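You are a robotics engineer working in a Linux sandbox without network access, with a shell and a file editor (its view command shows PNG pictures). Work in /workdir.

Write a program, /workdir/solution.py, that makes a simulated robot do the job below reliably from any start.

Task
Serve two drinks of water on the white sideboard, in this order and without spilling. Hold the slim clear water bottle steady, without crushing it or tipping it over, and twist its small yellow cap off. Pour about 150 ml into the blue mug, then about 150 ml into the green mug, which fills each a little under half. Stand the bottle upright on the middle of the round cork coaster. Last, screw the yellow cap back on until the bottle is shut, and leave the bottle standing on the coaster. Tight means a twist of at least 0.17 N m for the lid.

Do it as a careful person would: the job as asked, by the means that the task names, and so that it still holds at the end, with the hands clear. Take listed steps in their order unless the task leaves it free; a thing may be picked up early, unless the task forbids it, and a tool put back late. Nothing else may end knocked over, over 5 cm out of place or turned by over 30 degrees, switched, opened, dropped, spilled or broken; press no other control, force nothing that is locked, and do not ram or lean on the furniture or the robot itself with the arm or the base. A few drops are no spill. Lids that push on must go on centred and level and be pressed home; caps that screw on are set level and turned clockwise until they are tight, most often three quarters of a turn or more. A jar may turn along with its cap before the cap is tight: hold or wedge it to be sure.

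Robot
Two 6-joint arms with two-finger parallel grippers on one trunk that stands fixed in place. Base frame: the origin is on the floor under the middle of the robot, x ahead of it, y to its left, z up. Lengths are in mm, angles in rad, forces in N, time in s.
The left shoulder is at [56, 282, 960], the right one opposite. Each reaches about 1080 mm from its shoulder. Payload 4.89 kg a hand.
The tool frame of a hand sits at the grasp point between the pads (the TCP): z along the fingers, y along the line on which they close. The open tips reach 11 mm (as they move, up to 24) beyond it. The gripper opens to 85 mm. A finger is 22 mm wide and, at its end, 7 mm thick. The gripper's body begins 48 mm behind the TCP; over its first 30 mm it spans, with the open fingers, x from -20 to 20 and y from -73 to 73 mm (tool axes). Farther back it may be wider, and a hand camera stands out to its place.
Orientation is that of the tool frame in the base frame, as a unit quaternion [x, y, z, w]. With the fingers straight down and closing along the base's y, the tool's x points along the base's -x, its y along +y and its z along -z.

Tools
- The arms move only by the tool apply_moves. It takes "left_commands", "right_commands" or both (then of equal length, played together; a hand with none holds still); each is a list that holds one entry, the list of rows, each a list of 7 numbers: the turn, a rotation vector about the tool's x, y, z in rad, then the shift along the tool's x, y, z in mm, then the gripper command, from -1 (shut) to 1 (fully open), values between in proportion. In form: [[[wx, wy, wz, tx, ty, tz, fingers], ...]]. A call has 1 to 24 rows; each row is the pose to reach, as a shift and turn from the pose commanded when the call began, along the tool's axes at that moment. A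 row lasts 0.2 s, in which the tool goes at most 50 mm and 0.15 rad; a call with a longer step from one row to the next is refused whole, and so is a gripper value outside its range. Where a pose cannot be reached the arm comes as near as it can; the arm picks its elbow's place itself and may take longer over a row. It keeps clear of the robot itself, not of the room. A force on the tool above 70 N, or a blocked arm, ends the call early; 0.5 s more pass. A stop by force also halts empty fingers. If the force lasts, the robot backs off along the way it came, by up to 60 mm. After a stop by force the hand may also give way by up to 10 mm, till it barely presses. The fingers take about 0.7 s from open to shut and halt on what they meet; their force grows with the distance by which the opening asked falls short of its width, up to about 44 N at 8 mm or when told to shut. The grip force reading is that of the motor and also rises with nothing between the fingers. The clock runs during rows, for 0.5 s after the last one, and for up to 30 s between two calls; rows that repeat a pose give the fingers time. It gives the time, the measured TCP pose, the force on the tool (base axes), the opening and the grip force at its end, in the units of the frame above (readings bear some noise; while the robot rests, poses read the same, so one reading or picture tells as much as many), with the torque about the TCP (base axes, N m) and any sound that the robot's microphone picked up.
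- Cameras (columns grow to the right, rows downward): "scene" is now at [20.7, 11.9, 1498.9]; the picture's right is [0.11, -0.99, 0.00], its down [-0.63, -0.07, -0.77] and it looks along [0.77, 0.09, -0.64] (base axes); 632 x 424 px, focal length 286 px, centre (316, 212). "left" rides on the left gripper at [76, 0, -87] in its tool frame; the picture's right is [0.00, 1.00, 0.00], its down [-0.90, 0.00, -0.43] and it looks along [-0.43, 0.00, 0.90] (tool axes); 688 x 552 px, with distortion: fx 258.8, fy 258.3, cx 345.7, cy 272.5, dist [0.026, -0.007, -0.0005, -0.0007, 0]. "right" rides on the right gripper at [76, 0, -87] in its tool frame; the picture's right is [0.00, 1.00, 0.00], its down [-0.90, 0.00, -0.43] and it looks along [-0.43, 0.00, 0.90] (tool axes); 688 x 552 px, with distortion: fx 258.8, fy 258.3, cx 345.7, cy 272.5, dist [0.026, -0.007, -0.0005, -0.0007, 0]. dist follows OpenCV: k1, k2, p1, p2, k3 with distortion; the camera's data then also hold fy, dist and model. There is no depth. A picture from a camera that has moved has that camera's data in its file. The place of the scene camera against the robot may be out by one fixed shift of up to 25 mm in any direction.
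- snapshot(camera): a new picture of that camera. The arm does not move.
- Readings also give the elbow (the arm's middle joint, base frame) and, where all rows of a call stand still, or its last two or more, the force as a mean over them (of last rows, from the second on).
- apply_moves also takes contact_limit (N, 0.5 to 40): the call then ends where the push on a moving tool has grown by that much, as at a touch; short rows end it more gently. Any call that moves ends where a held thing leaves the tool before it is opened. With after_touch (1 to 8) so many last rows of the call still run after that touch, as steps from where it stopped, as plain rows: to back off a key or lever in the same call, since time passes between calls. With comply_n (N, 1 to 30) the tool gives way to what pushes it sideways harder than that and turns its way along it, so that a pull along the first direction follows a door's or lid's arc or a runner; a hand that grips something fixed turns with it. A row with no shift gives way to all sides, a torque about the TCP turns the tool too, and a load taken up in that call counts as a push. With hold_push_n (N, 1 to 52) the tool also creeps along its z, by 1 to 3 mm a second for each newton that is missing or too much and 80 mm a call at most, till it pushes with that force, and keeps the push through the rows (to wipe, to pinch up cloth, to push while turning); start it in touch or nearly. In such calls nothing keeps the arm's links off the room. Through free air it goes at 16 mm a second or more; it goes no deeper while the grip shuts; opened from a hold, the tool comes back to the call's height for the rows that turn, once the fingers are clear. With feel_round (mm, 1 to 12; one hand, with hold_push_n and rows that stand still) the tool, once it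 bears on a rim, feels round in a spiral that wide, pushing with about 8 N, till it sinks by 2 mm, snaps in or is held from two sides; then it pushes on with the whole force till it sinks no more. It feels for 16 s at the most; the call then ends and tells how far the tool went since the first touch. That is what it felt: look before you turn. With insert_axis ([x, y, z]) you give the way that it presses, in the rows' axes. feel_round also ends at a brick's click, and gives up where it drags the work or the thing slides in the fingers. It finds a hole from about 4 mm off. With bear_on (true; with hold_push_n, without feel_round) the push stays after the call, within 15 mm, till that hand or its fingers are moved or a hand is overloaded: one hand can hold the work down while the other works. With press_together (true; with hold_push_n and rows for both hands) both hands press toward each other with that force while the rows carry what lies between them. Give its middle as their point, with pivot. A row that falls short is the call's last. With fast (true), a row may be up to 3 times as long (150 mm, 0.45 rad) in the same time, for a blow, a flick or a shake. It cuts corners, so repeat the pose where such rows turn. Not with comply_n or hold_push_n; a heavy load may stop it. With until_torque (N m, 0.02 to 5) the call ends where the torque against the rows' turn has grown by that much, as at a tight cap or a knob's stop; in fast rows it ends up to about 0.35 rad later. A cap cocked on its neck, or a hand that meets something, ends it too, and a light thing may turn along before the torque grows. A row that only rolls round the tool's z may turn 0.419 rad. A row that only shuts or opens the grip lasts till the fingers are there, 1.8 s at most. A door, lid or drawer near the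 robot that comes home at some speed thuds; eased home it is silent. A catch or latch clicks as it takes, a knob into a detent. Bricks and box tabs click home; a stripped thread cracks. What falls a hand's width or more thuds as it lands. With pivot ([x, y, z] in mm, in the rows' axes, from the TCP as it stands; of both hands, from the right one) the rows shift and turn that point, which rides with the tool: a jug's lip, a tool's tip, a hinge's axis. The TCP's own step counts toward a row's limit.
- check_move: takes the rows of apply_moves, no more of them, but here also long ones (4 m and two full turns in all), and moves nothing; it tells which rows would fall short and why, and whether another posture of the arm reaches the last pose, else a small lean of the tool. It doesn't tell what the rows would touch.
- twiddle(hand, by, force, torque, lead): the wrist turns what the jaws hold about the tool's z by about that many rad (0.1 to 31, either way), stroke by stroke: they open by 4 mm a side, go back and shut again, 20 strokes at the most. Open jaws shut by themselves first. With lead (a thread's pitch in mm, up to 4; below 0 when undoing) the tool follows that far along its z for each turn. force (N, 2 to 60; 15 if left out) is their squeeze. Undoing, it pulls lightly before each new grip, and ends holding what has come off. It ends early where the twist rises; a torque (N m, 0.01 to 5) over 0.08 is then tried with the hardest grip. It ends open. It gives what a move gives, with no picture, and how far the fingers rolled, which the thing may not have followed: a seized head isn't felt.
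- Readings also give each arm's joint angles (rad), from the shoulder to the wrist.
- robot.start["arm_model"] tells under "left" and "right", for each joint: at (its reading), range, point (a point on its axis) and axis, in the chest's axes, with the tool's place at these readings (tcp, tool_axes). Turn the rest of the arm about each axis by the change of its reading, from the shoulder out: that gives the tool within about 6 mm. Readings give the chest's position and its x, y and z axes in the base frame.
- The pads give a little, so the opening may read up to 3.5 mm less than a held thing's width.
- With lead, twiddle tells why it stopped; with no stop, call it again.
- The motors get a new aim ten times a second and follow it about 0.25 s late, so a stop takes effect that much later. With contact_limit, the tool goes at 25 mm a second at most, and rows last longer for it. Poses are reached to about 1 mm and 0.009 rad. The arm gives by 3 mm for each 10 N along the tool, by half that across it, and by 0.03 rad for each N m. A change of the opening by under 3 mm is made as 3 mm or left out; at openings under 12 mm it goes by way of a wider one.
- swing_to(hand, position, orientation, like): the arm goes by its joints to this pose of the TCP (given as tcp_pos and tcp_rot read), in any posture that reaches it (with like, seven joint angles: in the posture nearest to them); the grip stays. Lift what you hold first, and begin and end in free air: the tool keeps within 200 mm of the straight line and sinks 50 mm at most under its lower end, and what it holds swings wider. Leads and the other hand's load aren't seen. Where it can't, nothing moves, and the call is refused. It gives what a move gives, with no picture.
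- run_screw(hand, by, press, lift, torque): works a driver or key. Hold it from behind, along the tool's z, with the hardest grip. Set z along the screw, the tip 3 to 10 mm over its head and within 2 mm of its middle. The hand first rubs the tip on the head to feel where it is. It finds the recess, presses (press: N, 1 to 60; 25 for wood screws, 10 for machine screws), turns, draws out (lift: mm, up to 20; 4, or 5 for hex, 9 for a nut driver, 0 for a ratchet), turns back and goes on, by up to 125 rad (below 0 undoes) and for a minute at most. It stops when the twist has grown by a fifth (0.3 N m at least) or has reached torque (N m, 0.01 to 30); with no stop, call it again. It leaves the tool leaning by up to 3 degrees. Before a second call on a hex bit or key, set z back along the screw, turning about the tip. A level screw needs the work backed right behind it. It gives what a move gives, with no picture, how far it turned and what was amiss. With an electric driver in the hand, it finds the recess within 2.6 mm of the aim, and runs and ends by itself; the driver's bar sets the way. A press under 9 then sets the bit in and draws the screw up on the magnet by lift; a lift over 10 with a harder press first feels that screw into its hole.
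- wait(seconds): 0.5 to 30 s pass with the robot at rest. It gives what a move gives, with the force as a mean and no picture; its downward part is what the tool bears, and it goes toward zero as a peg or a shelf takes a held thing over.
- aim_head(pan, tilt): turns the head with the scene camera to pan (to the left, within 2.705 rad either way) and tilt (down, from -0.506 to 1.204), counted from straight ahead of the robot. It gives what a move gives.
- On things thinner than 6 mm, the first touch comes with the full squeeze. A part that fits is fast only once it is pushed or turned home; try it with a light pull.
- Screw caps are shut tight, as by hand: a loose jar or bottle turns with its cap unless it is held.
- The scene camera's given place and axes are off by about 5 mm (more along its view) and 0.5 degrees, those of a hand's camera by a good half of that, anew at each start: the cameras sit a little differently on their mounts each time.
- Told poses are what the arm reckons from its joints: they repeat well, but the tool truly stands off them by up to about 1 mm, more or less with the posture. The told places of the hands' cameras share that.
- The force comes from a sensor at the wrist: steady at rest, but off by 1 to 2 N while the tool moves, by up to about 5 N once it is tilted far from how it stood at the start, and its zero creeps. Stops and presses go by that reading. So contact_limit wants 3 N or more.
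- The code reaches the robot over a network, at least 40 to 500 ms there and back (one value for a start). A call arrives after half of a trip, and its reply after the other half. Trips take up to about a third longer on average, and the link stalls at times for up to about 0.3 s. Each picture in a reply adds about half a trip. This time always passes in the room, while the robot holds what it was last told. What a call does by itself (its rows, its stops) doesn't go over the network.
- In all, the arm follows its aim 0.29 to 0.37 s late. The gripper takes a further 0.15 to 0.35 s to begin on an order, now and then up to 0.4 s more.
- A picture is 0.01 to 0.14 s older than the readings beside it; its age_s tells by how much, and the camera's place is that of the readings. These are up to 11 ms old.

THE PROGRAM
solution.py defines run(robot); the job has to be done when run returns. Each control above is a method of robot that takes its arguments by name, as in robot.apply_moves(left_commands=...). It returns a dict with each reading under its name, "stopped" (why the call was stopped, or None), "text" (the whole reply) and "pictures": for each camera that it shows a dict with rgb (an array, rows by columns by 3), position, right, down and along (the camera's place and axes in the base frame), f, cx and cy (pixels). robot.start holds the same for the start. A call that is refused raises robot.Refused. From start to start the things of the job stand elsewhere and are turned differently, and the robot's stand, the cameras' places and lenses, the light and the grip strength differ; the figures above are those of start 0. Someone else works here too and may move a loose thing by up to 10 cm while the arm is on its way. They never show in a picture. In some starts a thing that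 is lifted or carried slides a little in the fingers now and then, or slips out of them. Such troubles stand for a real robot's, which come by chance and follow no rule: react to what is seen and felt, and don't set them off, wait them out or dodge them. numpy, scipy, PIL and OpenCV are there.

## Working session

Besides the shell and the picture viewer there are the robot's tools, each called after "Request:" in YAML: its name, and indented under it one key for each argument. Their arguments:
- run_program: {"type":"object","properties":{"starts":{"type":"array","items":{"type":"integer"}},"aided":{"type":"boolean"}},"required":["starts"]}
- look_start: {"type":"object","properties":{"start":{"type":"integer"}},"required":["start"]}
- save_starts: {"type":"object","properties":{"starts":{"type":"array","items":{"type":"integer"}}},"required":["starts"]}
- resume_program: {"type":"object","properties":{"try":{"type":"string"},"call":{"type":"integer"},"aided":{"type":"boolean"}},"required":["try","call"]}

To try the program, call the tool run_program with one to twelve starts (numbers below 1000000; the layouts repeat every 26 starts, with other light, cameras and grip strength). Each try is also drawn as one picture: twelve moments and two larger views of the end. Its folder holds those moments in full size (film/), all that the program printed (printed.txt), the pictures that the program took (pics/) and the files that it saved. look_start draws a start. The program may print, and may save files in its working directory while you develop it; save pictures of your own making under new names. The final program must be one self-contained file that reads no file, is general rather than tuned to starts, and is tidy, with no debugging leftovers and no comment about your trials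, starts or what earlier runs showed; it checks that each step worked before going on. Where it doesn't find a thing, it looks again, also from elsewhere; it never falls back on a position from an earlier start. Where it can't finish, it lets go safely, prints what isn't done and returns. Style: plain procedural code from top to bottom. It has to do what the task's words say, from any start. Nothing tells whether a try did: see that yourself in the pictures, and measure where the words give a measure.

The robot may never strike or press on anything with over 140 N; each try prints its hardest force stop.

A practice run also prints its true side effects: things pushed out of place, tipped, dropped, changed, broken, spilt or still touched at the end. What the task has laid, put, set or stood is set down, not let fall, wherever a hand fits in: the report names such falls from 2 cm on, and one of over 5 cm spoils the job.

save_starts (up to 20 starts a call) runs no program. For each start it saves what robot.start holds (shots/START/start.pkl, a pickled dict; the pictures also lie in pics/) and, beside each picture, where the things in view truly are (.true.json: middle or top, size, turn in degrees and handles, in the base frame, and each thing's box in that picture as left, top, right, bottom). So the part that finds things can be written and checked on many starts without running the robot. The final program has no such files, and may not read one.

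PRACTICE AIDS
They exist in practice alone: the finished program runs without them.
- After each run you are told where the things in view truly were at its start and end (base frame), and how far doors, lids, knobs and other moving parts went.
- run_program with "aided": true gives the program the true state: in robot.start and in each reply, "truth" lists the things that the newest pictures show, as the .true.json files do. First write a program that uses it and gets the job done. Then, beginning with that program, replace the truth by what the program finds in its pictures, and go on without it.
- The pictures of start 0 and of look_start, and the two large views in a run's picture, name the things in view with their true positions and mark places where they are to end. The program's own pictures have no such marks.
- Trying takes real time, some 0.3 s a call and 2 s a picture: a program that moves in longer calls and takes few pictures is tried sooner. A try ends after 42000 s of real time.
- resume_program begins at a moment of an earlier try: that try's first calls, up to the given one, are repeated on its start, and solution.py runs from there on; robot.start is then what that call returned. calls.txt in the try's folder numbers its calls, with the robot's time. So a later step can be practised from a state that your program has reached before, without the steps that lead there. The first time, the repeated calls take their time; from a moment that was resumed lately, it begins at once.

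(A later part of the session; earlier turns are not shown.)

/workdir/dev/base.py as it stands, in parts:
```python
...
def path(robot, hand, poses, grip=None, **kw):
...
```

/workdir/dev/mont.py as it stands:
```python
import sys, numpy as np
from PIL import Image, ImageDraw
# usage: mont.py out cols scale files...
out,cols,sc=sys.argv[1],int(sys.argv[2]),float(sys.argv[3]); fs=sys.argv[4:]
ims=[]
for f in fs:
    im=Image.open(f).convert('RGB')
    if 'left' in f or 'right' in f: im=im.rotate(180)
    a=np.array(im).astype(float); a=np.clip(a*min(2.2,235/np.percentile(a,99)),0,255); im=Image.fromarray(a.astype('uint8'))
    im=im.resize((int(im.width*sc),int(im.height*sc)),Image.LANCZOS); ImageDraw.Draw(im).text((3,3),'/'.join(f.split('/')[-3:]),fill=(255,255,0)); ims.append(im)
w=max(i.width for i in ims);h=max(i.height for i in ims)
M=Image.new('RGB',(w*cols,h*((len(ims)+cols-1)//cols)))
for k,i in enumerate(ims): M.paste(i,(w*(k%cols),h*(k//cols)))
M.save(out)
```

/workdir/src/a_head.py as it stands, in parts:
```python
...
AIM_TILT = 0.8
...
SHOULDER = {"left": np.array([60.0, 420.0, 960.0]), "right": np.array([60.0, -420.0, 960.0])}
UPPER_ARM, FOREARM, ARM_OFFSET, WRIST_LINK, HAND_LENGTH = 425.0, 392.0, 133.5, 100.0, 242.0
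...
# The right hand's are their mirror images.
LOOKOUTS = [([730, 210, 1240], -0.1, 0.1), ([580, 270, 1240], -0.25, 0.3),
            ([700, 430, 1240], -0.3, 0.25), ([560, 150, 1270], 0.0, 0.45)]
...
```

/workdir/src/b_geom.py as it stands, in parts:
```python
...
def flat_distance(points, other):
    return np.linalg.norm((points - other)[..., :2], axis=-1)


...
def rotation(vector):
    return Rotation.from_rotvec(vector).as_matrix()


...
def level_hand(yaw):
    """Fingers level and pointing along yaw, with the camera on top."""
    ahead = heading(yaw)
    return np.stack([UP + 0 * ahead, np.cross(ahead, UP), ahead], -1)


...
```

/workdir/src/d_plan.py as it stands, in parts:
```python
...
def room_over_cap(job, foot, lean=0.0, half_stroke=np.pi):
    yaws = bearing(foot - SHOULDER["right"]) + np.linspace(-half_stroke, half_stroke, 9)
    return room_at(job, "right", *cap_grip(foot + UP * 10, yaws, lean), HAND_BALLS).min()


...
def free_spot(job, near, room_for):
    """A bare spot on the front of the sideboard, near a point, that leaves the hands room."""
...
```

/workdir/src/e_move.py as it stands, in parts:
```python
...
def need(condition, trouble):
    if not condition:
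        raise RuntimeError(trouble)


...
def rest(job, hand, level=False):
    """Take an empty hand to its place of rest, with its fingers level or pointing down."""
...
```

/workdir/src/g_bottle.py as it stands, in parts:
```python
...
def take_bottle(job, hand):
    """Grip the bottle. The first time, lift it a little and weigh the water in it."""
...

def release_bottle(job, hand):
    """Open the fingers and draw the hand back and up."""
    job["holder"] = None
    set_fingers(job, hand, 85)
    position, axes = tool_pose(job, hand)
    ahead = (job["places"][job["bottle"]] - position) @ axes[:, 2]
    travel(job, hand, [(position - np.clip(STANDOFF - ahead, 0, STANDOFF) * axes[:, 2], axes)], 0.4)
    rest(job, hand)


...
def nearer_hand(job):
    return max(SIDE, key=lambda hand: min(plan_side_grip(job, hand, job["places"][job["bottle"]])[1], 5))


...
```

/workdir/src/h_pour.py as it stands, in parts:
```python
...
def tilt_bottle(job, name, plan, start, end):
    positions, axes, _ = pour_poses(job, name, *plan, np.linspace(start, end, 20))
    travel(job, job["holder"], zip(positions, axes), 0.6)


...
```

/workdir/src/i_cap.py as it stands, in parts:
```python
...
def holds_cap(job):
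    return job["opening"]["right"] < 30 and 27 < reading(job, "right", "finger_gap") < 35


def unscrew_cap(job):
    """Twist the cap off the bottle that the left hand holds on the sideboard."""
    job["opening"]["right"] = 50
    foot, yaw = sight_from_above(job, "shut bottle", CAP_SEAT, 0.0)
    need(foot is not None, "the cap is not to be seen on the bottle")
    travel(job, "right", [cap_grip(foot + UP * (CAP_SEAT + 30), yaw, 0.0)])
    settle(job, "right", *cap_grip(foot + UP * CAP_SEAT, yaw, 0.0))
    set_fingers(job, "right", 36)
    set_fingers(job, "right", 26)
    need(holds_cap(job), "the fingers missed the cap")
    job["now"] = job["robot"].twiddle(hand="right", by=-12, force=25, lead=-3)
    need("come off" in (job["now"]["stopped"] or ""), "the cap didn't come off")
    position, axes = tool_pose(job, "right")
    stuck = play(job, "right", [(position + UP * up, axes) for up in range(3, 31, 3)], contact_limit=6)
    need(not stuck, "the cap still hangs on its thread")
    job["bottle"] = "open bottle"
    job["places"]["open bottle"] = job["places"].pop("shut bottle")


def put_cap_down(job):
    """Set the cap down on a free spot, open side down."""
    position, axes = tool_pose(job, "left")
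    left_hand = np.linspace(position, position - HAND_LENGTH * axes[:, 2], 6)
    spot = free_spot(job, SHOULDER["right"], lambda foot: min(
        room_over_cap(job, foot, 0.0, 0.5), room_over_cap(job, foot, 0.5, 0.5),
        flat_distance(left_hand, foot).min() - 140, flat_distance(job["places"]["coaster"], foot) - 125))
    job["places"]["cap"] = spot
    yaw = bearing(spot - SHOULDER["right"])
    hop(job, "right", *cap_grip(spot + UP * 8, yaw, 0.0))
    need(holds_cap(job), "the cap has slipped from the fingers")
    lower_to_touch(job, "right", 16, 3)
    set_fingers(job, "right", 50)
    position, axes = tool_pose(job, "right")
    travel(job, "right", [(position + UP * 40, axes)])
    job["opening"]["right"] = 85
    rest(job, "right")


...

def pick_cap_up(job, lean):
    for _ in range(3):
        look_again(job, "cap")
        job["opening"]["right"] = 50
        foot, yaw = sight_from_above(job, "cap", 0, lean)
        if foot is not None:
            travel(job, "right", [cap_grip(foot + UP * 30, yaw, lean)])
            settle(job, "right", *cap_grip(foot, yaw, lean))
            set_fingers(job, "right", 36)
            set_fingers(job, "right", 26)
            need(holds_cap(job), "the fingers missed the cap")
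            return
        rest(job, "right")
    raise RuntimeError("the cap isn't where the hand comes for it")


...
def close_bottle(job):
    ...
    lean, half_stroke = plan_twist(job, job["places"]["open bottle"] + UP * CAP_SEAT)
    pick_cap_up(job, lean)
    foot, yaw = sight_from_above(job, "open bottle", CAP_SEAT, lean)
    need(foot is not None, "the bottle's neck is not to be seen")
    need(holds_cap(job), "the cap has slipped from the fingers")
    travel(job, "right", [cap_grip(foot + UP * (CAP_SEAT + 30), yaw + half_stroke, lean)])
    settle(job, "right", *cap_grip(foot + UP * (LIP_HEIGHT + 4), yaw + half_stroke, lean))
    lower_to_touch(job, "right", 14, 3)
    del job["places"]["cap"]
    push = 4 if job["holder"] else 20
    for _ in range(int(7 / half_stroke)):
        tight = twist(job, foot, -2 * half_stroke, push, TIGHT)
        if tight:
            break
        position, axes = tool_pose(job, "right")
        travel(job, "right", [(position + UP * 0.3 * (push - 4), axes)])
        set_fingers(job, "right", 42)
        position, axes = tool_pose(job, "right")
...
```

```bash
cd /workdir && python3 - <<'E'
def sub(f,a,b):
    s=open(f).read(); assert a in s,(f,a); open(f,'w').write(s.replace(a,b))
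sub('src/i_cap.py','''    left_hand = np.linspace(position, position - HAND_LENGTH * axes[:, 2], 6)
    spot = free_spot(job, SHOULDER["right"], lambda foot: min(
        room_over_cap(job, foot, 0.0, 0.5), room_over_cap(job, foot, 0.5, 0.5),
        flat_distance(left_hand, foot).min() - 140, flat_distance(job["places"]["coaster"], foot) - 125))
''','''    taken = np.vstack([np.linspace(position, position - HAND_LENGTH * axes[:, 2], 6),
                       job["places"]["open bottle"], job["places"]["coaster"]])
    spot = free_spot(job, SHOULDER["right"], lambda foot: min(
        room_over_cap(job, foot, 0.0, 0.5), room_over_cap(job, foot, 0.5, 0.5),
        flat_distance(taken, foot).min() - 190))
''')
sub('src/i_cap.py','''        unscrew_cap(job)
        put_cap_down(job)
''','''        unscrew_cap(job)
        rest(job, "right")
''')
sub('src/i_cap.py','''    pick_cap_up(job, lean)
    foot, yaw''','''    if lean and holds_cap(job):
        put_cap_down(job)
    if not holds_cap(job):
        pick_cap_up(job, lean)
    if job["holder"] is None and nearer_hand(job) == "left":
        rest(job, "right")
        take_bottle(job, "left")
    foot, yaw''')
sub('src/i_cap.py','''    del job["places"]["cap"]
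''','')
sub('src/i_cap.py','''            need(holds_cap(job), "the fingers missed the cap")
            return''','''            need(holds_cap(job), "the fingers missed the cap")
            del job["places"]["cap"]
            return''')
sub('src/g_bottle.py','''    release_bottle(job, hand)
    take_bottle''','''    release_bottle(job, hand)
    if holds_cap(job):
        put_cap_down(job)
    take_bottle''')
sub('src/a_head.py','([580, 270, 1240], -0.25, 0.3)','([580, 270, 1240], -0.3, 0.45)')
E
cat > dev/sub.py <<'E'
def sub(f,a,b):
    f='/workdir/src/'+[x for x in __import__('os').listdir('/workdir/src') if x.startswith(f+'_')][0] if len(f)==1 else f
    s=open(f).read(); assert s.count(a)==1,(f,s.count(a),a); open(f,'w').write(s.replace(a,b))
E
cat > dev/o_log.py <<'E'


# ======== development overlay: log
import json as _json, sys as _sys, traceback as _tb, time as _time
_LOG = []
_JOB = {}
def _where(skip=2):
    f = _sys._getframe(skip); out = []
    while f and f.f_code.co_name != "run":
        out.append(f.f_code.co_name); f = f.f_back
    return [n for n in out[::-1] if n[0] not in "<_"]
def _plain(o):
    return np.round(o, 4).tolist() if isinstance(o, (np.ndarray, np.generic)) else str(o)
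def _log(**kw):
    _LOG.append(_json.dumps(kw, default=_plain))
class _Robot:
    def __init__(self, robot):
        self.r, self.start, self.Refused, self.n = robot, robot.start, robot.Refused, 0
    def __getattr__(self, name):
        def _f(**kw):
            self.n += 1
            r = getattr(self.r, name)(**kw)
            args = {k: (v[0] if "tip_out" in _where() else [len(v[0]), v[0][-1]]) if k.endswith("commands") else v for k, v in kw.items()}
            _log(n=self.n, call=name, where=_where(), args=args, r={k: v for k, v in r.items() if k not in ("pictures",)},
                 job={k: v for k, v in _JOB.get("j", {}).items() if k not in ("robot", "now")})
            return r
        return _f
def _spy(name):
    inner = globals()[name]
    def _g(*a, **k):
        out = inner(*a, **k)
        _log(fn=name, where=_where(), name=[x for x in a if isinstance(x, str)], out=out)
        return out
    globals()[name] = _g
for _n in ("find", "load_on", "plan_pour", "plan_twist", "free_spot", "water_in_bottle", "water_in_mug"):
    if _n in globals(): _spy(_n)
_new_job, _run = new_job, run
def new_job(robot):
    _JOB["j"] = _new_job(robot); return _JOB["j"]
def run(robot):
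    try:
        _run(_Robot(robot))
    except Exception as e:
        print("FAIL", repr(e)[:300], [f.name for f in _tb.extract_tb(e.__traceback__)][2:])
    open("log.jsonl", "w").write("\n".join(_LOG))
E
cat > dev/o_dry.py <<'E'


def tip_out(job, name, plan, amount):
    tilt_bottle(job, name, plan, AIM_TILT, AIM_TILT + 0.15)
    job["water"] -= amount
    job["served"][name] += amount
    tilt_bottle(job, name, plan, AIM_TILT + 0.15, AIM_TILT)
E
cat > dev/build.sh <<'E'
cd /workdir; cat src/*.py > solution.py; for o in "$@"; do cat dev/o_$o.py >> solution.py; done; python3 -c "import ast;ast.parse(open('solution.py').read())"; wc -l solution.py
E
sh dev/build.sh dry log
```

```text
1151 solution.py
```

Request:
run_program:
  starts: [0,3,12,17]
  aided: true

```text
start 0: the program ran to its end; ended at 108 s after 66 calls; force stops 0; side effects: water is still touched; picture: runs/011_start0/film.png
truly, at the start (base frame, mm): still water bottle middle [723.0, 71.0, 928.0], turned 88.0 degrees; mug middle [912.0, 233.0, 869.0], turned -156.0 degrees; mug middle [925.0, -143.0, 869.0], turned 79.0 degrees; coaster middle [751.0, -55.0, 825.0], turned -15.0 degrees; lid middle [723.0, 71.0, 1032.0], turned 88.0 degrees
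truly, at the end (base frame, mm): still water bottle middle [690.0, 53.0, 928.0], turned 86.0 degrees; mug middle [912.0, 233.0, 869.0], turned -156.0 degrees; mug middle [925.0, -143.0, 869.0], turned 79.0 degrees; coaster middle [751.0, -55.0, 825.0], turned -15.0 degrees; lid middle [690.0, 53.0, 1032.0], turned 86.0 degrees; spray bottle middle [982.0, 11.0, 957.0], turned -85.0 degrees; spray bottle trigger middle [979.0, 48.0, 1047.0], turned to -0.0 degrees (shut 0.0, open 20.0); lid middle [1077.0, -161.0, 929.0], turned -80.0 degrees; tea tin middle [1077.0, -161.0, 878.0], turned -80.0 degrees
truly, parts that move: spray bottle trigger turns from 0 (shut) to 20 (open) degrees: -0 at the start, -0 to -0 on the way, -0 at the end
FAIL RuntimeError('the right hand fell short') ['open_bottle', 'unscrew_cap', 'sight_from_above', 'hop', 'travel', 'need']

start 3: the program ran to its end; ended at 101 s after 66 calls; force stops 0; side effects: water is still touched; picture: runs/011_start3/film.png
truly, at the start (base frame, mm): still water bottle middle [801.0, 274.0, 919.0], turned -3.0 degrees; mug middle [900.0, 113.0, 860.0], turned 110.0 degrees; mug middle [781.0, -152.0, 860.0], turned -69.0 degrees; coaster middle [670.0, -291.0, 815.0], turned -107.0 degrees; lid middle [801.0, 274.0, 1022.0], turned -3.0 degrees
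truly, at the end (base frame, mm): still water bottle middle [675.0, 89.0, 919.0], turned -17.0 degrees; mug middle [900.0, 113.0, 860.0], turned 110.0 degrees; mug middle [781.0, -152.0, 860.0], turned -69.0 degrees; coaster middle [670.0, -291.0, 815.0], turned -107.0 degrees; lid middle [675.0, 89.0, 1022.0], turned -17.0 degrees; spray bottle middle [946.0, -63.0, 947.0], turned -95.0 degrees; lid middle [946.0, -174.0, 920.0], turned -90.0 degrees; tea tin middle [946.0, -174.0, 869.0], turned -90.0 degrees
truly, parts that move: spray bottle trigger turns from 0 (shut) to 20 (open) degrees: -0 at the start, -0 to -0 on the way, -0 at the end
FAIL RuntimeError('the right hand fell short') ['open_bottle', 'unscrew_cap', 'sight_from_above', 'hop', 'travel', 'need']

start 12: the program ran to its end; ended at 7 s after 2 calls; force stops 0; side effects: none; picture: runs/011_start12/film.png
truly, at the start (base frame, mm): still water bottle middle [930.0, 0.0, 932.0], turned 83.0 degrees; mug middle [798.0, -79.0, 873.0], turned 177.0 degrees; mug middle [766.0, -243.0, 873.0], turned 33.0 degrees; coaster middle [643.0, -565.0, 829.0], turned 141.0 degrees
truly, at the end (base frame, mm): still water bottle middle [930.0, 0.0, 932.0], turned 83.0 degrees; mug middle [798.0, -79.0, 873.0], turned 177.0 degrees; mug middle [766.0, -243.0, 873.0], turned 33.0 degrees; coaster middle [643.0, -565.0, 829.0], turned 141.0 degrees; lid middle [930.0, 0.0, 1036.0], turned 83.0 degrees
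FAIL RuntimeError('the left hand fell short') ['survey', 'travel', 'need']

start 17: the program ran to its end; ended at 7 s after 2 calls; force stops 0; side effects: none; picture: runs/011_start17/film.png
truly, at the start (base frame, mm): still water bottle middle [685.0, 441.0, 935.0], turned -127.0 degrees; mug middle [803.0, 301.0, 876.0], turned -168.0 degrees; mug middle [790.0, 140.0, 876.0], turned -131.0 degrees; coaster middle [868.0, -11.0, 831.0], turned 13.0 degrees; lid middle [685.0, 441.0, 1038.0], turned -127.0 degrees
truly, at the end (base frame, mm): still water bottle middle [685.0, 441.0, 935.0], turned -127.0 degrees; mug middle [803.0, 301.0, 876.0], turned -168.0 degrees; mug middle [790.0, 140.0, 876.0], turned -131.0 degrees; coaster middle [868.0, -11.0, 831.0], turned 13.0 degrees; lid middle [685.0, 441.0, 1038.0], turned -127.0 degrees; spray bottle trigger middle [962.0, 173.0, 1053.0], turned to -0.0 degrees (shut 0.0, open 20.0); spray bottle middle [966.0, 137.0, 963.0], turned -84.0 degrees
truly, parts that move: spray bottle trigger turns from 0 (shut) to 20 (open) degrees: -0 at the start, -0 to -0 on the way, -0 at the end
FAIL RuntimeError('the left hand fell short') ['survey', 'travel', 'need']
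```

```bash
cd /workdir; cat > dev/lg.py <<'E'
import json,sys,glob,numpy as np
def load(run):
    return [json.loads(l) for l in open(f'/workdir/runs/{run}/log.jsonl')]
def line(e):
    if 'fn' in e: return f"    {e['fn']} {e['name']} {np.round(e['out'],1).tolist() if e['out'] is not None else None}"
    r=e['r']; a=e['args']; h=a.get('hand') or a.get('camera') or ('right' if 'right_commands' in a else 'left')
    o=f"{e['n']} {'/'.join(w for w in e['where'][-4:] if w not in('play','travel','look'))} {h[0]}"
    if e['call']=='snapshot': return o+' snap'
    return o+f" t{r['t']} {r[h+'_tcp_pos']} F{r[h+'_wrist_force']} Tz{r[h+'_torque'][2]} g{r[h+'_finger_gap']}/{r[h+'_grip_force']} {r['stopped'] or ''} {r.get('heard','')}".replace(', ',',')
if __name__=='__main__':
    L=load(sys.argv[1]); a=int(sys.argv[2]); b=int(sys.argv[3]) if len(sys.argv)>3 else 9999; n=0
    if a<0: a+=max(e.get('n',0) for e in L)+1
    for e in L:
        n=e.get('n',n)
        if a<=n<=b:
            o=line(e)
            if 'T' in sys.argv and e.get('r',{}).get('truth'): o+=' '+str([(x['centre'],x['yaw'],x['tilt']) for x in e['r']['truth'] if x.get('size',[0,0,0])[0] in(64,32)]).replace('.0','').replace(', ',',')
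            print(o)
E
python3 - <<'E'
import sys; sys.path.insert(0,'dev')
from lg import *
for run in ('011_start0','011_start3','011_start12','011_start17'):
    e=load(run)[-1]; print(run,e['args']); print([l[:250] for l in e['r']['text'].split('\n') if not any(k in l for k in('chest','force','torque','gap','head','truth'))])
E
python3 dev/lg.py 011_start0 1 | grep -v "load_on l" | cut -c1-170
```

```text
011_start0 {'right_commands': [12, [-0.033304, -0.441343, 0.155543, 88.163161, -280.000987, 216.224029, 0.176471]]}
['t: 108.2', 'left_tcp_pos: [692.1, 52.6, 935.9]', 'left_tcp_rot: [0.682, -0.181, 0.685, 0.183]', 'left_joint angles: [0.253, 0.52, 0.0, 1.901, 0.855, -1.302, 0.002]', 'left_elbow: [262.1, 361.1, 1329.0]', 'right_tcp_pos: [604.3, -176.0, 1227.0]', 'right_tcp_rot: [0.98, 0.13, 0.151, -0.023]', 'right_joint angles: [0.182, 0.051, 0.0, 1.41, 1.768, 1.541, 3.067]', 'right_elbow: [80.0, -409.0, 1384.1]', 'right hand out of reach, approached as far as the arm can: row 4 (row 4: joint 6 at its end (1 is at the shoulder); short by 35.0 mm and 0.052 rad)', "right joints allow a turn about the tool's z of: [0.0, -6.109]"]
011_start3 {'right_commands': [13, [-0.021736, -0.452048, 0.104518, 76.391246, -318.44016, 222.368948, 0.176471]]}
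['t: 100.6', 'left_tcp_pos: [675.5, 88.2, 925.0]', 'left_tcp_rot: [0.685, -0.173, 0.686, 0.173]', 'left_joint angles: [0.197, 0.487, 0.0, 2.002, 0.92, -1.276, 0.0]', 'left_elbow: [253.1, 374.0, 1336.0]', 'right_tcp_pos: [597.5, -173.4, 1223.2]', 'right_tcp_rot: [0.978, 0.135, 0.159, -0.023]', 'right_joint angles: [0.19, 0.03, 0.0, 1.449, 1.799, 1.543, 3.061]', 'right_elbow: [71.0, -411.1, 1384.9]', 'right hand out of reach, approached as far as the arm can: row 4 (row 4: joint 6 at its end (1 is at the shoulder); short by 29.0 mm and 0.035 rad)', "right joints allow a turn about the tool's z of: [0.0, -6.109]"]
011_start12 {'left_commands': [2, [0.005826, -0.000326, -0.136498, 14.849981, -7.410477, 2.047659, 1.0]]}
['t: 7.0', 'left_tcp_pos: [719.4, 209.0, 1240.7]', 'left_tcp_rot: [0.994, -0.098, 0.049, 0.006]', 'left_joint angles: [0.112, 0.452, 0.0, 0.78, 1.33, 1.56, 3.056]', 'left_elbow: [243.9, 391.9, 1342.2]', 'left hand out of reach, approached as far as the arm can: row 1 (row 1: joint 6 at its end (1 is at the shoulder); short by 5.0 mm and 0.052 rad)', 'right_tcp_pos: [410.5, -237.0, 1272.7]', 'right_tcp_rot: [-0.001, 1.0, -0.001, -0.001]', 'right_joint angles: [0.136, -0.222, 0.0, 1.426, 1.203, 1.573, 0.134]', 'right_elbow: [-32.9, -426.2, 1375.0]', "left joints allow a turn about the tool's z of: [6.109, 0.0]"]
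011_start17 {'left_commands': [2, [0.006126, 0.005663, -0.136504, 15.047355, 13.127992, 1.221857, 1.0]]}
['t: 6.6', 'left_tcp_pos: [724.3, 219.1, 1240.0]', 'left_tcp_rot: [0.995, -0.089, 0.051, 0.004]', 'left_joint angles: [0.098, 0.452, 0.0, 0.785, 1.342, 1.564, 3.06]', 'left_elbow: [244.1, 395.0, 1342.0]', 'left hand out of reach, approached as far as the arm can: row 1 (row 1: joint 6 at its end (1 is at the shoulder); short by 4.0 mm and 0.035 rad)', 'right_tcp_pos: [386.6, -31.0, 1230.1]', 'right_tcp_rot: [0.0, 1.0, 0.0, 0.0]', 'right_joint angles: [0.606, 0.019, 0.0, 1.326, 1.346, 1.571, 0.606]', 'right_elbow: [62.8, -409.8, 1384.9]', "left joints allow a turn about the tool's z of: [6.109, 0.0]"]
1 survey l t5.7 [719.1,213.3,1239.7] F[-0.1,0.2,-0.1] Tz0.0 g85.1/0.0  
2 survey l t6.8 [723.3,212.7,1239.5] F[-0.2,0.1,0.2] Tz0.0 g85.1/0.0  
3 survey r t12.6 [721.0,-209.0,1237.7] F[0.5,1.2,-1.3] Tz-0.01 g85.1/0.1  
4 survey r t13.9 [725.7,-211.4,1238.8] F[0.1,0.2,0.4] Tz0.0 g85.1/0.0  
5 survey l snap
6 survey r snap
7 survey l t16.9 [579.8,269.7,1240.5] F[0.6,0.2,0.1] Tz-0.01 g85.1/0.1  
8 survey r t19.0 [580.2,-270.4,1240.1] F[1.0,-0.8,-1.2] Tz0.08 g85.1/0.1  
9 survey l snap
10 survey r snap
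    find ['blue mug'] [927.3, 238.5, 828.4]
    find ['green mug'] [919.4, -160.1, 829.3]
    find ['coaster'] [749.7, -54.5, 826.6]
    find ['blue mug'] [928.1, 239.1, 827.4]
    find ['green mug'] [918.9, -159.4, 827.4]
    find ['coaster'] [749.7, -54.5, 827.4]
    find ['shut bottle'] [721.7, 71.9, 827.4]
11 rest/hop l t25.8 [579.9,270.7,1239.3] F[0.8,-0.1,0.1] Tz0.01 g85.1/0.0  
12 open_bottle/take_bottle/reach_round_bottle/rest l t30.1 [639.8,329.8,1240.0] F[1.9,-2.0,-0.5] Tz0.22 g85.1/0.0  
13 reach_round_bottle/hop l t33.0 [659.5,104.7,1079.1] F[1.0,-0.9,-0.1] Tz0.06 g85.1/0.1  
14 take_bottle/reach_round_bottle/look_again l snap
15 take_bottle/reach_round_bottle/look_again r snap
    find ['blue mug'] [926.3, 239.8, 827.4]
    find ['green mug'] [919.6, -159.3, 827.4]
    find ['coaster'] [750.0, -53.8, 827.4]
    find ['shut bottle'] [719.2, 73.0, 827.4]
16 take_bottle/reach_round_bottle l t36.4 [658.9,105.0,938.8] F[1.6,-1.1,0.2] Tz0.05 g85.1/0.0  
17 take_bottle/reach_round_bottle/centre_on_bottle l snap
    find ['shut bottle'] [724.1, 70.1, 823.9]
18 reach_round_bottle/centre_on_bottle l t39.4 [724.3,69.9,936.1] F[0.8,-0.6,-0.7] Tz0.03 g85.1/0.1  
19 take_bottle/reach_round_bottle/centre_on_bottle l snap
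    find ['shut bottle'] [725.0, 70.3, 824.0]
20 reach_round_bottle/centre_on_bottle l t41.3 [725.3,70.1,936.0] F[0.8,-0.9,-0.5] Tz0.07 g85.1/0.0  
    load_on ['left'] 0.3
33 take_bottle/grip_bottle/set_fingers l t59.9 [725.2,70.1,936.4] F[0.8,-1.1,-0.4] Tz0.1 g66.5/0.1  
34 take_bottle/grip_bottle/set_fingers l t61.8 [725.2,70.5,936.5] F[0.6,-0.9,0.3] Tz0.1 g59.7/8.4  
35 take_bottle/grip_bottle/measure_hold l snap
    find ['shut bottle'] [0.7, -0.9, -112.5]
36 open_bottle/take_bottle l t64.5 [725.8,70.4,949.6] F[1.2,-0.8,-4.6] Tz0.02 g59.7/8.4  
    load_on ['left'] 4.5
49 open_bottle/take_bottle/measure_hold l snap
    find ['shut bottle'] [0.6, -0.2, -112.8]
    free_spot [] [693.0, 53.3, 827.4]
50 open_bottle/stand_bottle/measure_hold l snap
    find ['shut bottle'] [0.6, -0.2, -112.8]
51 open_bottle/stand_bottle l t84.5 [692.3,53.2,960.0] F[1.0,-1.3,-4.4] Tz0.11 g59.3/8.2  
52 open_bottle/set_bottle_down/measure_hold l snap
    find ['shut bottle'] [0.6, 0.1, -112.5]
53 set_bottle_down/settle l t86.5 [692.9,54.3,946.1] F[1.2,-1.0,-3.9] Tz0.06 g59.3/8.5  
54 set_bottle_down/settle l t88.0 [692.0,53.0,945.1] F[1.0,-0.9,-4.4] Tz0.05 g59.3/8.4  
55 set_bottle_down/settle l t89.5 [692.0,53.2,945.6] F[1.4,-0.8,-4.6] Tz0.01 g59.3/8.0  
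56 open_bottle/set_bottle_down/lower_to_touch l t94.5 [692.5,53.2,936.6] F[1.2,-1.1,-3.4] Tz0.08 g59.3/8.8 stopped in row 21 (left hand): the force on the tool changed by
57 open_bottle/grip_afresh/set_fingers l t96.2 [692.5,53.2,936.6] F[1.2,-1.2,-0.2] Tz0.09 g69.9/0.2  
58 open_bottle/grip_afresh/set_fingers l t98.1 [692.5,53.2,936.6] F[1.0,-0.9,-0.1] Tz0.07 g85.1/0.1  
59 open_bottle/grip_afresh/centre_on_bottle l snap
    find ['shut bottle'] [692.0, 52.6, 823.9]
60 grip_afresh/centre_on_bottle l t100.1 [691.4,53.1,935.8] F[1.2,-1.3,-0.4] Tz0.1 g85.1/0.0  
61 open_bottle/grip_afresh/centre_on_bottle l snap
    find ['shut bottle'] [691.9, 52.6, 823.9]
62 grip_afresh/centre_on_bottle l t102.1 [692.6,52.3,935.7] F[1.1,-1.1,-0.3] Tz0.08 g85.1/0.0  
63 grip_afresh/grip_bottle/set_fingers l t104.0 [692.2,52.4,935.7] F[1.2,-1.0,-0.3] Tz0.06 g66.1/0.0  
64 grip_afresh/grip_bottle/set_fingers l t105.9 [692.1,52.5,935.8] F[0.4,-0.6,0.0] Tz0.08 g59.3/8.5  
65 grip_afresh/grip_bottle/measure_hold l snap
    find ['shut bottle'] [0.8, -0.3, -111.7]
66 sight_from_above/hop r t108.2 [604.3,-176.0,1227.0] F[0.1,-0.8,-0.2] Tz0.07 g50.5/0.2  
```

```bash
cd /workdir && python3 - <<'E'
import sys; sys.path.insert(0,'dev')
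from sub import sub
sub('b','level_hand(yaw) @ rotation([0.0, lean - np.pi / 2, 0.0])','level_hand(yaw + np.pi) @ rotation([0.0, -np.pi / 2 - lean, 0.0])')
E
cat >> dev/o_log.py <<'E'
E
sh dev/build.sh dry log; python3 dev/tp.py | sed 's/.*| co/co/' | tr '\n' ' ' | cut -c1-900
```

```text
1151 solution.py
co r58[h28 r14](0.0, 1.5) t2 co r58[h125 r19](0.0, 1.5) t2 co r26[h28 r18](0.0, 1.5) t2 co r58[h28 r18](0.0, 1.5) t2 co r42[h28 r18](0.0, 1.5) t2 co r48[h125 r19](0.0, 1.5) t2 co r35[h28 r18](0.3, 0.7) t2 co r58[h125 r19](0.0, 1.5) t2 co r31[h28 r18](0.0, 1.5) t2 co r46[h28 r18](0.0, 1.5) t2 co r31[h28 r18](0.0, 1.5) t2 11 grip -0.13 r115 spot [  60. -300.] r36[h28 r63]RuntimeError('there is no free spot on the sideboard') t1 co r-79 right r33(0.0, 1.5) t1 co r45[h125 r15](0.0, 1.5) t2 co r21[h28 r18](0.0, 1.5) t2 co r31[h28 r18](0.0, 1.5) t2 co r30[h28 r18](0.0, 1.5) t2 co r19[h28 r11](0.4, 0.6) t2 co r33[h125 r19](0.0, 1.5) t2 co r58[h28 r18](0.0, 1.5) t2 co r58[h125 r19](0.0, 1.5) t2 co r58[h28 r18](0.0, 1.5) t2 22 grip -0.19 r31 spot [  60. -660.] r61[h75 r29]RuntimeError('there is no free spot on the sideboard') t1 co r-55 right r10(0.0, 1.5) t1 co r58[h28 r18](0.0, 1.5) t2 25 grip 
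```

Request:
run_program:
  starts: [0,3,12,17]
  aided: true

```text
start 0: the program ran to its end; ended at 220 s after 114 calls; force stops 0; side effects: water is still touched; water/cap is still touched; picture: runs/012_start0/film.png
truly, at the start (base frame, mm): still water bottle middle [723.0, 71.0, 928.0], turned 88.0 degrees; mug middle [912.0, 233.0, 869.0], turned -156.0 degrees; mug middle [925.0, -143.0, 869.0], turned 79.0 degrees; coaster middle [751.0, -55.0, 825.0], turned -15.0 degrees; lid middle [723.0, 71.0, 1032.0], turned 88.0 degrees
truly, at the end (base frame, mm): still water bottle middle [943.0, 330.0, 942.0], turned 105.0 degrees; mug middle [912.0, 233.0, 869.0], turned -156.0 degrees; mug middle [925.0, -143.0, 869.0], turned 79.0 degrees; coaster middle [751.0, -55.0, 825.0], turned -15.0 degrees; lid middle [588.0, -268.0, 1223.0], turned -110.0 degrees; spray bottle trigger middle [979.0, 48.0, 1047.0], turned to -0.0 degrees (shut 0.0, open 20.0); spray bottle middle [982.0, 11.0, 957.0], turned -85.0 degrees
truly, parts that move: spray bottle trigger turns from 0 (shut) to 20 (open) degrees: -0 at the start, -0 to -0 on the way, -0 at the end
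FAIL RuntimeError("the bottle can't be brought over the blue mug") ['pour', 'aim_at_mug']

start 3: the program ran to its end; ended at 91 s after 64 calls; force stops 0; side effects: water is still touched; picture: runs/012_start3/film.png
truly, at the start (base frame, mm): still water bottle middle [801.0, 274.0, 919.0], turned -3.0 degrees; mug middle [900.0, 113.0, 860.0], turned 110.0 degrees; mug middle [781.0, -152.0, 860.0], turned -69.0 degrees; coaster middle [670.0, -291.0, 815.0], turned -107.0 degrees; lid middle [801.0, 274.0, 1022.0], turned -3.0 degrees
truly, at the end (base frame, mm): still water bottle middle [677.0, 88.0, 919.0], turned -19.0 degrees; mug middle [900.0, 113.0, 860.0], turned 110.0 degrees; mug middle [781.0, -152.0, 860.0], turned -69.0 degrees; coaster middle [670.0, -291.0, 815.0], turned -107.0 degrees; lid middle [677.0, 88.0, 1022.0], turned -19.0 degrees; spray bottle middle [946.0, -63.0, 947.0], turned -95.0 degrees; spray bottle trigger middle [949.0, -26.0, 1038.0], turned to -0.0 degrees (shut 0.0, open 20.0); lid middle [946.0, -174.0, 920.0], turned -90.0 degrees; tea tin middle [946.0, -174.0, 869.0], turned -90.0 degrees
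truly, parts that move: spray bottle trigger turns from 0 (shut) to 20 (open) degrees: -0 at the start, -0 to -0 on the way, -0 at the end
FAIL RuntimeError('the right hand was stopped: stopped in row 6 (left hand): the held thing left the tool; the commanded pose is now the measured one') ['open_bottle', 'unscrew_cap', 'sight_from_above', 'hop', 'travel', 'need']

start 12: the program ran to its end; ended at 180 s after 83 calls; force stops 0; side effects: water tipped; water is still touched; water/cap is still touched; picture: runs/012_start12/film.png
truly, at the start (base frame, mm): still water bottle middle [930.0, 0.0, 932.0], turned 83.0 degrees; mug middle [798.0, -79.0, 873.0], turned 177.0 degrees; mug middle [766.0, -243.0, 873.0], turned 33.0 degrees; coaster middle [643.0, -565.0, 829.0], turned 141.0 degrees
truly, at the end (base frame, mm): still water bottle middle [864.0, 4.0, 958.0], turned 112.0 degrees; mug middle [798.0, -79.0, 873.0], turned 177.0 degrees; mug middle [766.0, -243.0, 873.0], turned 33.0 degrees; coaster middle [643.0, -565.0, 829.0], turned 141.0 degrees; lid middle [586.0, -268.0, 1226.0], turned -107.0 degrees; spray bottle trigger middle [917.0, -149.0, 1051.0], turned to -0.0 degrees (shut 0.0, open 20.0); spray bottle middle [913.0, -186.0, 961.0], turned -96.0 degrees; lid middle [898.0, -415.0, 933.0], turned -91.0 degrees; tea tin middle [898.0, -415.0, 882.0], turned -91.0 degrees
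truly, parts that move: spray bottle trigger turns from 0 (shut) to 20 (open) degrees: -0 at the start, -0 to -0 on the way, -0 at the end
FAIL RuntimeError('the bottle has slipped in the fingers') ['pour', 'aim_at_mug', 'measure_hold', 'need']

start 17: the program ran to its end; ended at 217 s after 120 calls; force stops 0; side effects: water is still touched; water/cap is still touched; picture: runs/012_start17/film.png
truly, at the start (base frame, mm): still water bottle middle [685.0, 441.0, 935.0], turned -127.0 degrees; mug middle [803.0, 301.0, 876.0], turned -168.0 degrees; mug middle [790.0, 140.0, 876.0], turned -131.0 degrees; coaster middle [868.0, -11.0, 831.0], turned 13.0 degrees; lid middle [685.0, 441.0, 1038.0], turned -127.0 degrees
truly, at the end (base frame, mm): still water bottle middle [836.0, 400.0, 946.0], turned -143.0 degrees; mug middle [803.0, 301.0, 876.0], turned -168.0 degrees; mug middle [790.0, 140.0, 876.0], turned -131.0 degrees; coaster middle [868.0, -11.0, 831.0], turned 13.0 degrees; lid middle [586.0, -268.0, 1224.0], turned 0.0 degrees; spray bottle trigger middle [962.0, 173.0, 1053.0], turned to -0.0 degrees (shut 0.0, open 20.0); spray bottle middle [966.0, 137.0, 963.0], turned -84.0 degrees; lid middle [990.0, 14.0, 935.0], turned -79.0 degrees; tea tin middle [990.0, 14.0, 885.0], turned -79.0 degrees
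truly, parts that move: spray bottle trigger turns from 0 (shut) to 20 (open) degrees: -0 at the start, -0 to -0 on the way, -0 at the end; top sideboard drawer slides from 0 (shut) to 338 (open) mm: 0 at the start, 0 to 0 on the way, 0 at the end
FAIL RuntimeError("the bottle can't be brought over the blue mug") ['pour', 'aim_at_mug']
```

```bash
cd /workdir; python3 dev/lg.py 012_start0 62 90 T| cut -c1-215; python3 dev/lg.py 012_start3 -4 T 2>/dev/null | cut -c1-200;python3 dev/lg.py 012_start3 61 99 T | cut -c1-250; python3 dev/mont.py /tmp/m.png 3 0.8 $(ls runs/012_start0/pics/*left.png | tail -1) $(ls runs/012_start0/pics/*right.png | tail -1) $(ls runs/012_start12/pics/*left.png | tail -1) $(ls runs/012_start17/pics/*left.png | tail -1) $(ls runs/012_start17/pics/*right.png | sed -n '5,6p')
```

```text
62 sight_from_above/hop r t99.0 [663.4,49.9,1081.0] F[0.9,0.8,0.1] Tz0.03 g50.2/0.0   [([691,54,928],86,0),([691,54,1032],86,0)]
63 open_bottle/unscrew_cap/sight_from_above r snap [([691,54,928],86,0),([691,54,1032],86,0)]
64 sight_from_above/settle r t104.3 [680.7,26.1,1082.1] F[0.0,0.7,-0.2] Tz0.02 g50.5/0.1   [([691,55,928],86,0),([691,55,1032],86,0)]
65 sight_from_above/settle r t106.0 [680.7,25.9,1081.1] F[-0.2,0.8,0.0] Tz0.03 g50.5/0.1   [([691,55,928],86,0),([691,55,1032],86,0)]
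66 sight_from_above/settle r t107.5 [680.7,26.9,1081.1] F[0.7,1.1,0.1] Tz0.03 g50.5/0.1   [([691,55,928],86,0),([691,55,1032],86,0)]
67 open_bottle/unscrew_cap/sight_from_above r snap [([691,55,928],86,0),([691,55,1032],86,0)]
    find ['shut bottle'] [691.0, 54.9, 822.5]
68 open_bottle/unscrew_cap r t110.2 [691.1,55.0,1080.7] F[0.3,0.7,-0.7] Tz0.01 g50.5/0.0   [([691,55,928],86,0),([691,55,1032],86,0)]
69 unscrew_cap/settle r t111.9 [690.9,55.1,1050.6] F[0.6,0.7,0.0] Tz0.02 g50.5/0.0   [([691,55,928],86,0),([691,55,1032],86,0)]
70 unscrew_cap/settle r t113.4 [690.8,55.2,1049.7] F[0.4,0.8,-0.2] Tz0.02 g50.5/0.1   [([691,55,928],86,0),([691,55,1032],86,0)]
71 unscrew_cap/settle r t114.9 [691.8,54.6,1049.8] F[0.3,0.8,0.0] Tz0.02 g50.5/0.1   [([691,55,928],86,0),([691,55,1032],86,0)]
72 open_bottle/unscrew_cap/set_fingers r t116.8 [691.7,54.7,1049.9] F[0.5,0.7,-0.5] Tz0.02 g36.5/0.0   [([691,55,928],86,0),([691,55,1032],86,0)]
73 open_bottle/unscrew_cap/set_fingers r t118.7 [691.7,54.7,1049.9] F[0.6,0.6,-0.2] Tz-0.02 g31.2/21.3   [([691,55,928],86,0),([691,55,1032],86,0)]
74 open_bottle/unscrew_cap r t151.9 [691.8,55.1,1058.6] F[-0.1,0.6,-1.1] Tz0.01 g31.2/43.8 it has come off its thread and is still held  [([691,55,928],86,0),([691,55,1040],48,0)]
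75 open_bottle/unscrew_cap r t154.8 [691.6,55.0,1088.3] F[0.5,0.8,0.2] Tz0.0 g31.2/22.8   [([691,55,928],86,0),([691,55,1070],48,0)]
76 rest/hop r t160.6 [592.6,-226.9,1234.3] F[1.0,0.8,-0.5] Tz0.02 g31.2/22.7   [([691,55,928],86,0),([599,-223,1217],-87,25)]
77 rest/hop r t162.3 [580.1,-270.3,1240.2] F[0.7,0.4,-1.6] Tz0.03 g31.2/23.1   [([691,55,928],86,0),([588,-268,1223],-110,26)]
78 pour/aim_at_mug/look_again l snap [([691,55,928],86,0),([588,-268,1223],-110,26)]
79 pour/aim_at_mug/look_again r snap [([691,55,928],86,0),([588,-268,1223],-110,26)]
    find ['blue mug'] [922.9, 239.2, 827.1]
    find ['green mug'] [919.5, -159.1, 827.1]
    find ['coaster'] [749.1, -54.6, 827.1]
    find ['open bottle'] [692.8, 53.6, 823.6]
80 pour/aim_at_mug/measure_hold l snap [([691,55,928],86,0),([588,-268,1223],-110,26)]
    find ['open bottle'] [-2.3, -0.1, -112.4]
    plan_pour ['blue mug'] [-0.2, 1.0]
81 pour/aim_at_mug l t169.2 [943.7,328.8,950.1] F[1.5,-1.8,-4.6] Tz0.2 g59.7/8.5   [([943,329,943],105,0),([588,-268,1223],-110,26)]
82 pour/aim_at_mug/look_again l snap [([943,329,943],104,0),([588,-268,1223],-110,26)]
83 pour/aim_at_mug/look_again r snap [([943,329,943],104,0),([588,-268,1223],-110,26)]
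    find ['blue mug'] [926.2, 241.0, 827.1]
    find ['green mug'] [919.6, -159.1, 827.1]
    find ['coaster'] [749.2, -54.6, 827.1]
    find ['open bottle'] None
    find ['open bottle'] None
84 pour/aim_at_mug l t173.5 [943.6,328.2,968.6] F[1.7,-1.6,-5.0] Tz0.17 g59.7/9.7   [([944,333,963],114,46),([588,-268,1223],-110,26)]
85 pour/aim_at_mug/measure_hold l snap [([944,333,963],114,46),([588,-268,1223],-110,26)]
    find ['open bottle'] [-0.0, -0.1, -112.1]
    find ['blue mug'] None
    find ['blue mug'] None
86 pour/aim_at_mug l t177.3 [943.5,328.3,949.8] F[1.8,-1.8,-4.5] Tz0.21 g59.3/7.9   [([943,328,943],105,0),([588,-268,1223],-110,26)]
87 pour/aim_at_mug/measure_hold l snap [([943,328,943],105,0),([588,-268,1223],-110,26)]
    find ['open bottle'] [1.3, 0.1, -111.9]
    plan_pour ['blue mug'] [-0.2, 1.0]
88 pour/aim_at_mug l t179.9 [943.7,329.7,949.3] F[1.5,-2.0,-4.5] Tz0.25 g59.7/8.5   [([943,330,942],105,0),([588,-268,1223],-110,26)]
89 pour/aim_at_mug/look_again l snap [([943,330,942],105,0),([588,-268,1223],-110,26)]
90 pour/aim_at_mug/look_again r snap [([943,330,942],105,0),([588,-268,1223],-110,26)]
    find ['blue mug'] [926.0, 241.0, 827.1]
    find ['green mug'] [919.6, -158.9, 827.1]
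    find ['coaster'] [749.1, -54.6, 827.1]
    find ['open bottle'] None
    find ['open bottle'] None
61 grip_afresh/grip_bottle/set_fingers l t87.0 [678.0,88.1,926.0] F[-3.0,-1.6,-0.8] Tz0.57 g66.4/0.0   [([676,89,919],-20,0),([676,89,1022],-20,0)]
62 grip_afresh/grip_bottle/set_fingers l t89.2 [677.6,88.2,926.2] F[-3.3,-1.3,-0.5] Tz0.56 g59.6/12.4 stopped in row 3 (left hand): the held thing left the tool; the commanded pose is now the measured one  [([677,89,919],-19,0),([677,89,1022],-19,0)]
63 grip_afresh/grip_bottle/measure_hold l snap [([677,89,919],-19,0),([677,89,1022],-19,0)]
    find ['shut bottle'] [0.4, -0.6, -112.6]
64 sight_from_above/hop r t91.3 [614.1,-81.2,1209.4] F[-0.7,0.2,1.3] Tz0.02 g50.4/0.0 stopped in row 6 (left hand): the held thing left the tool; the commanded pose is now the measured one  [([677,88,919],-19,0),([677,88,1022],-19,0)]
```

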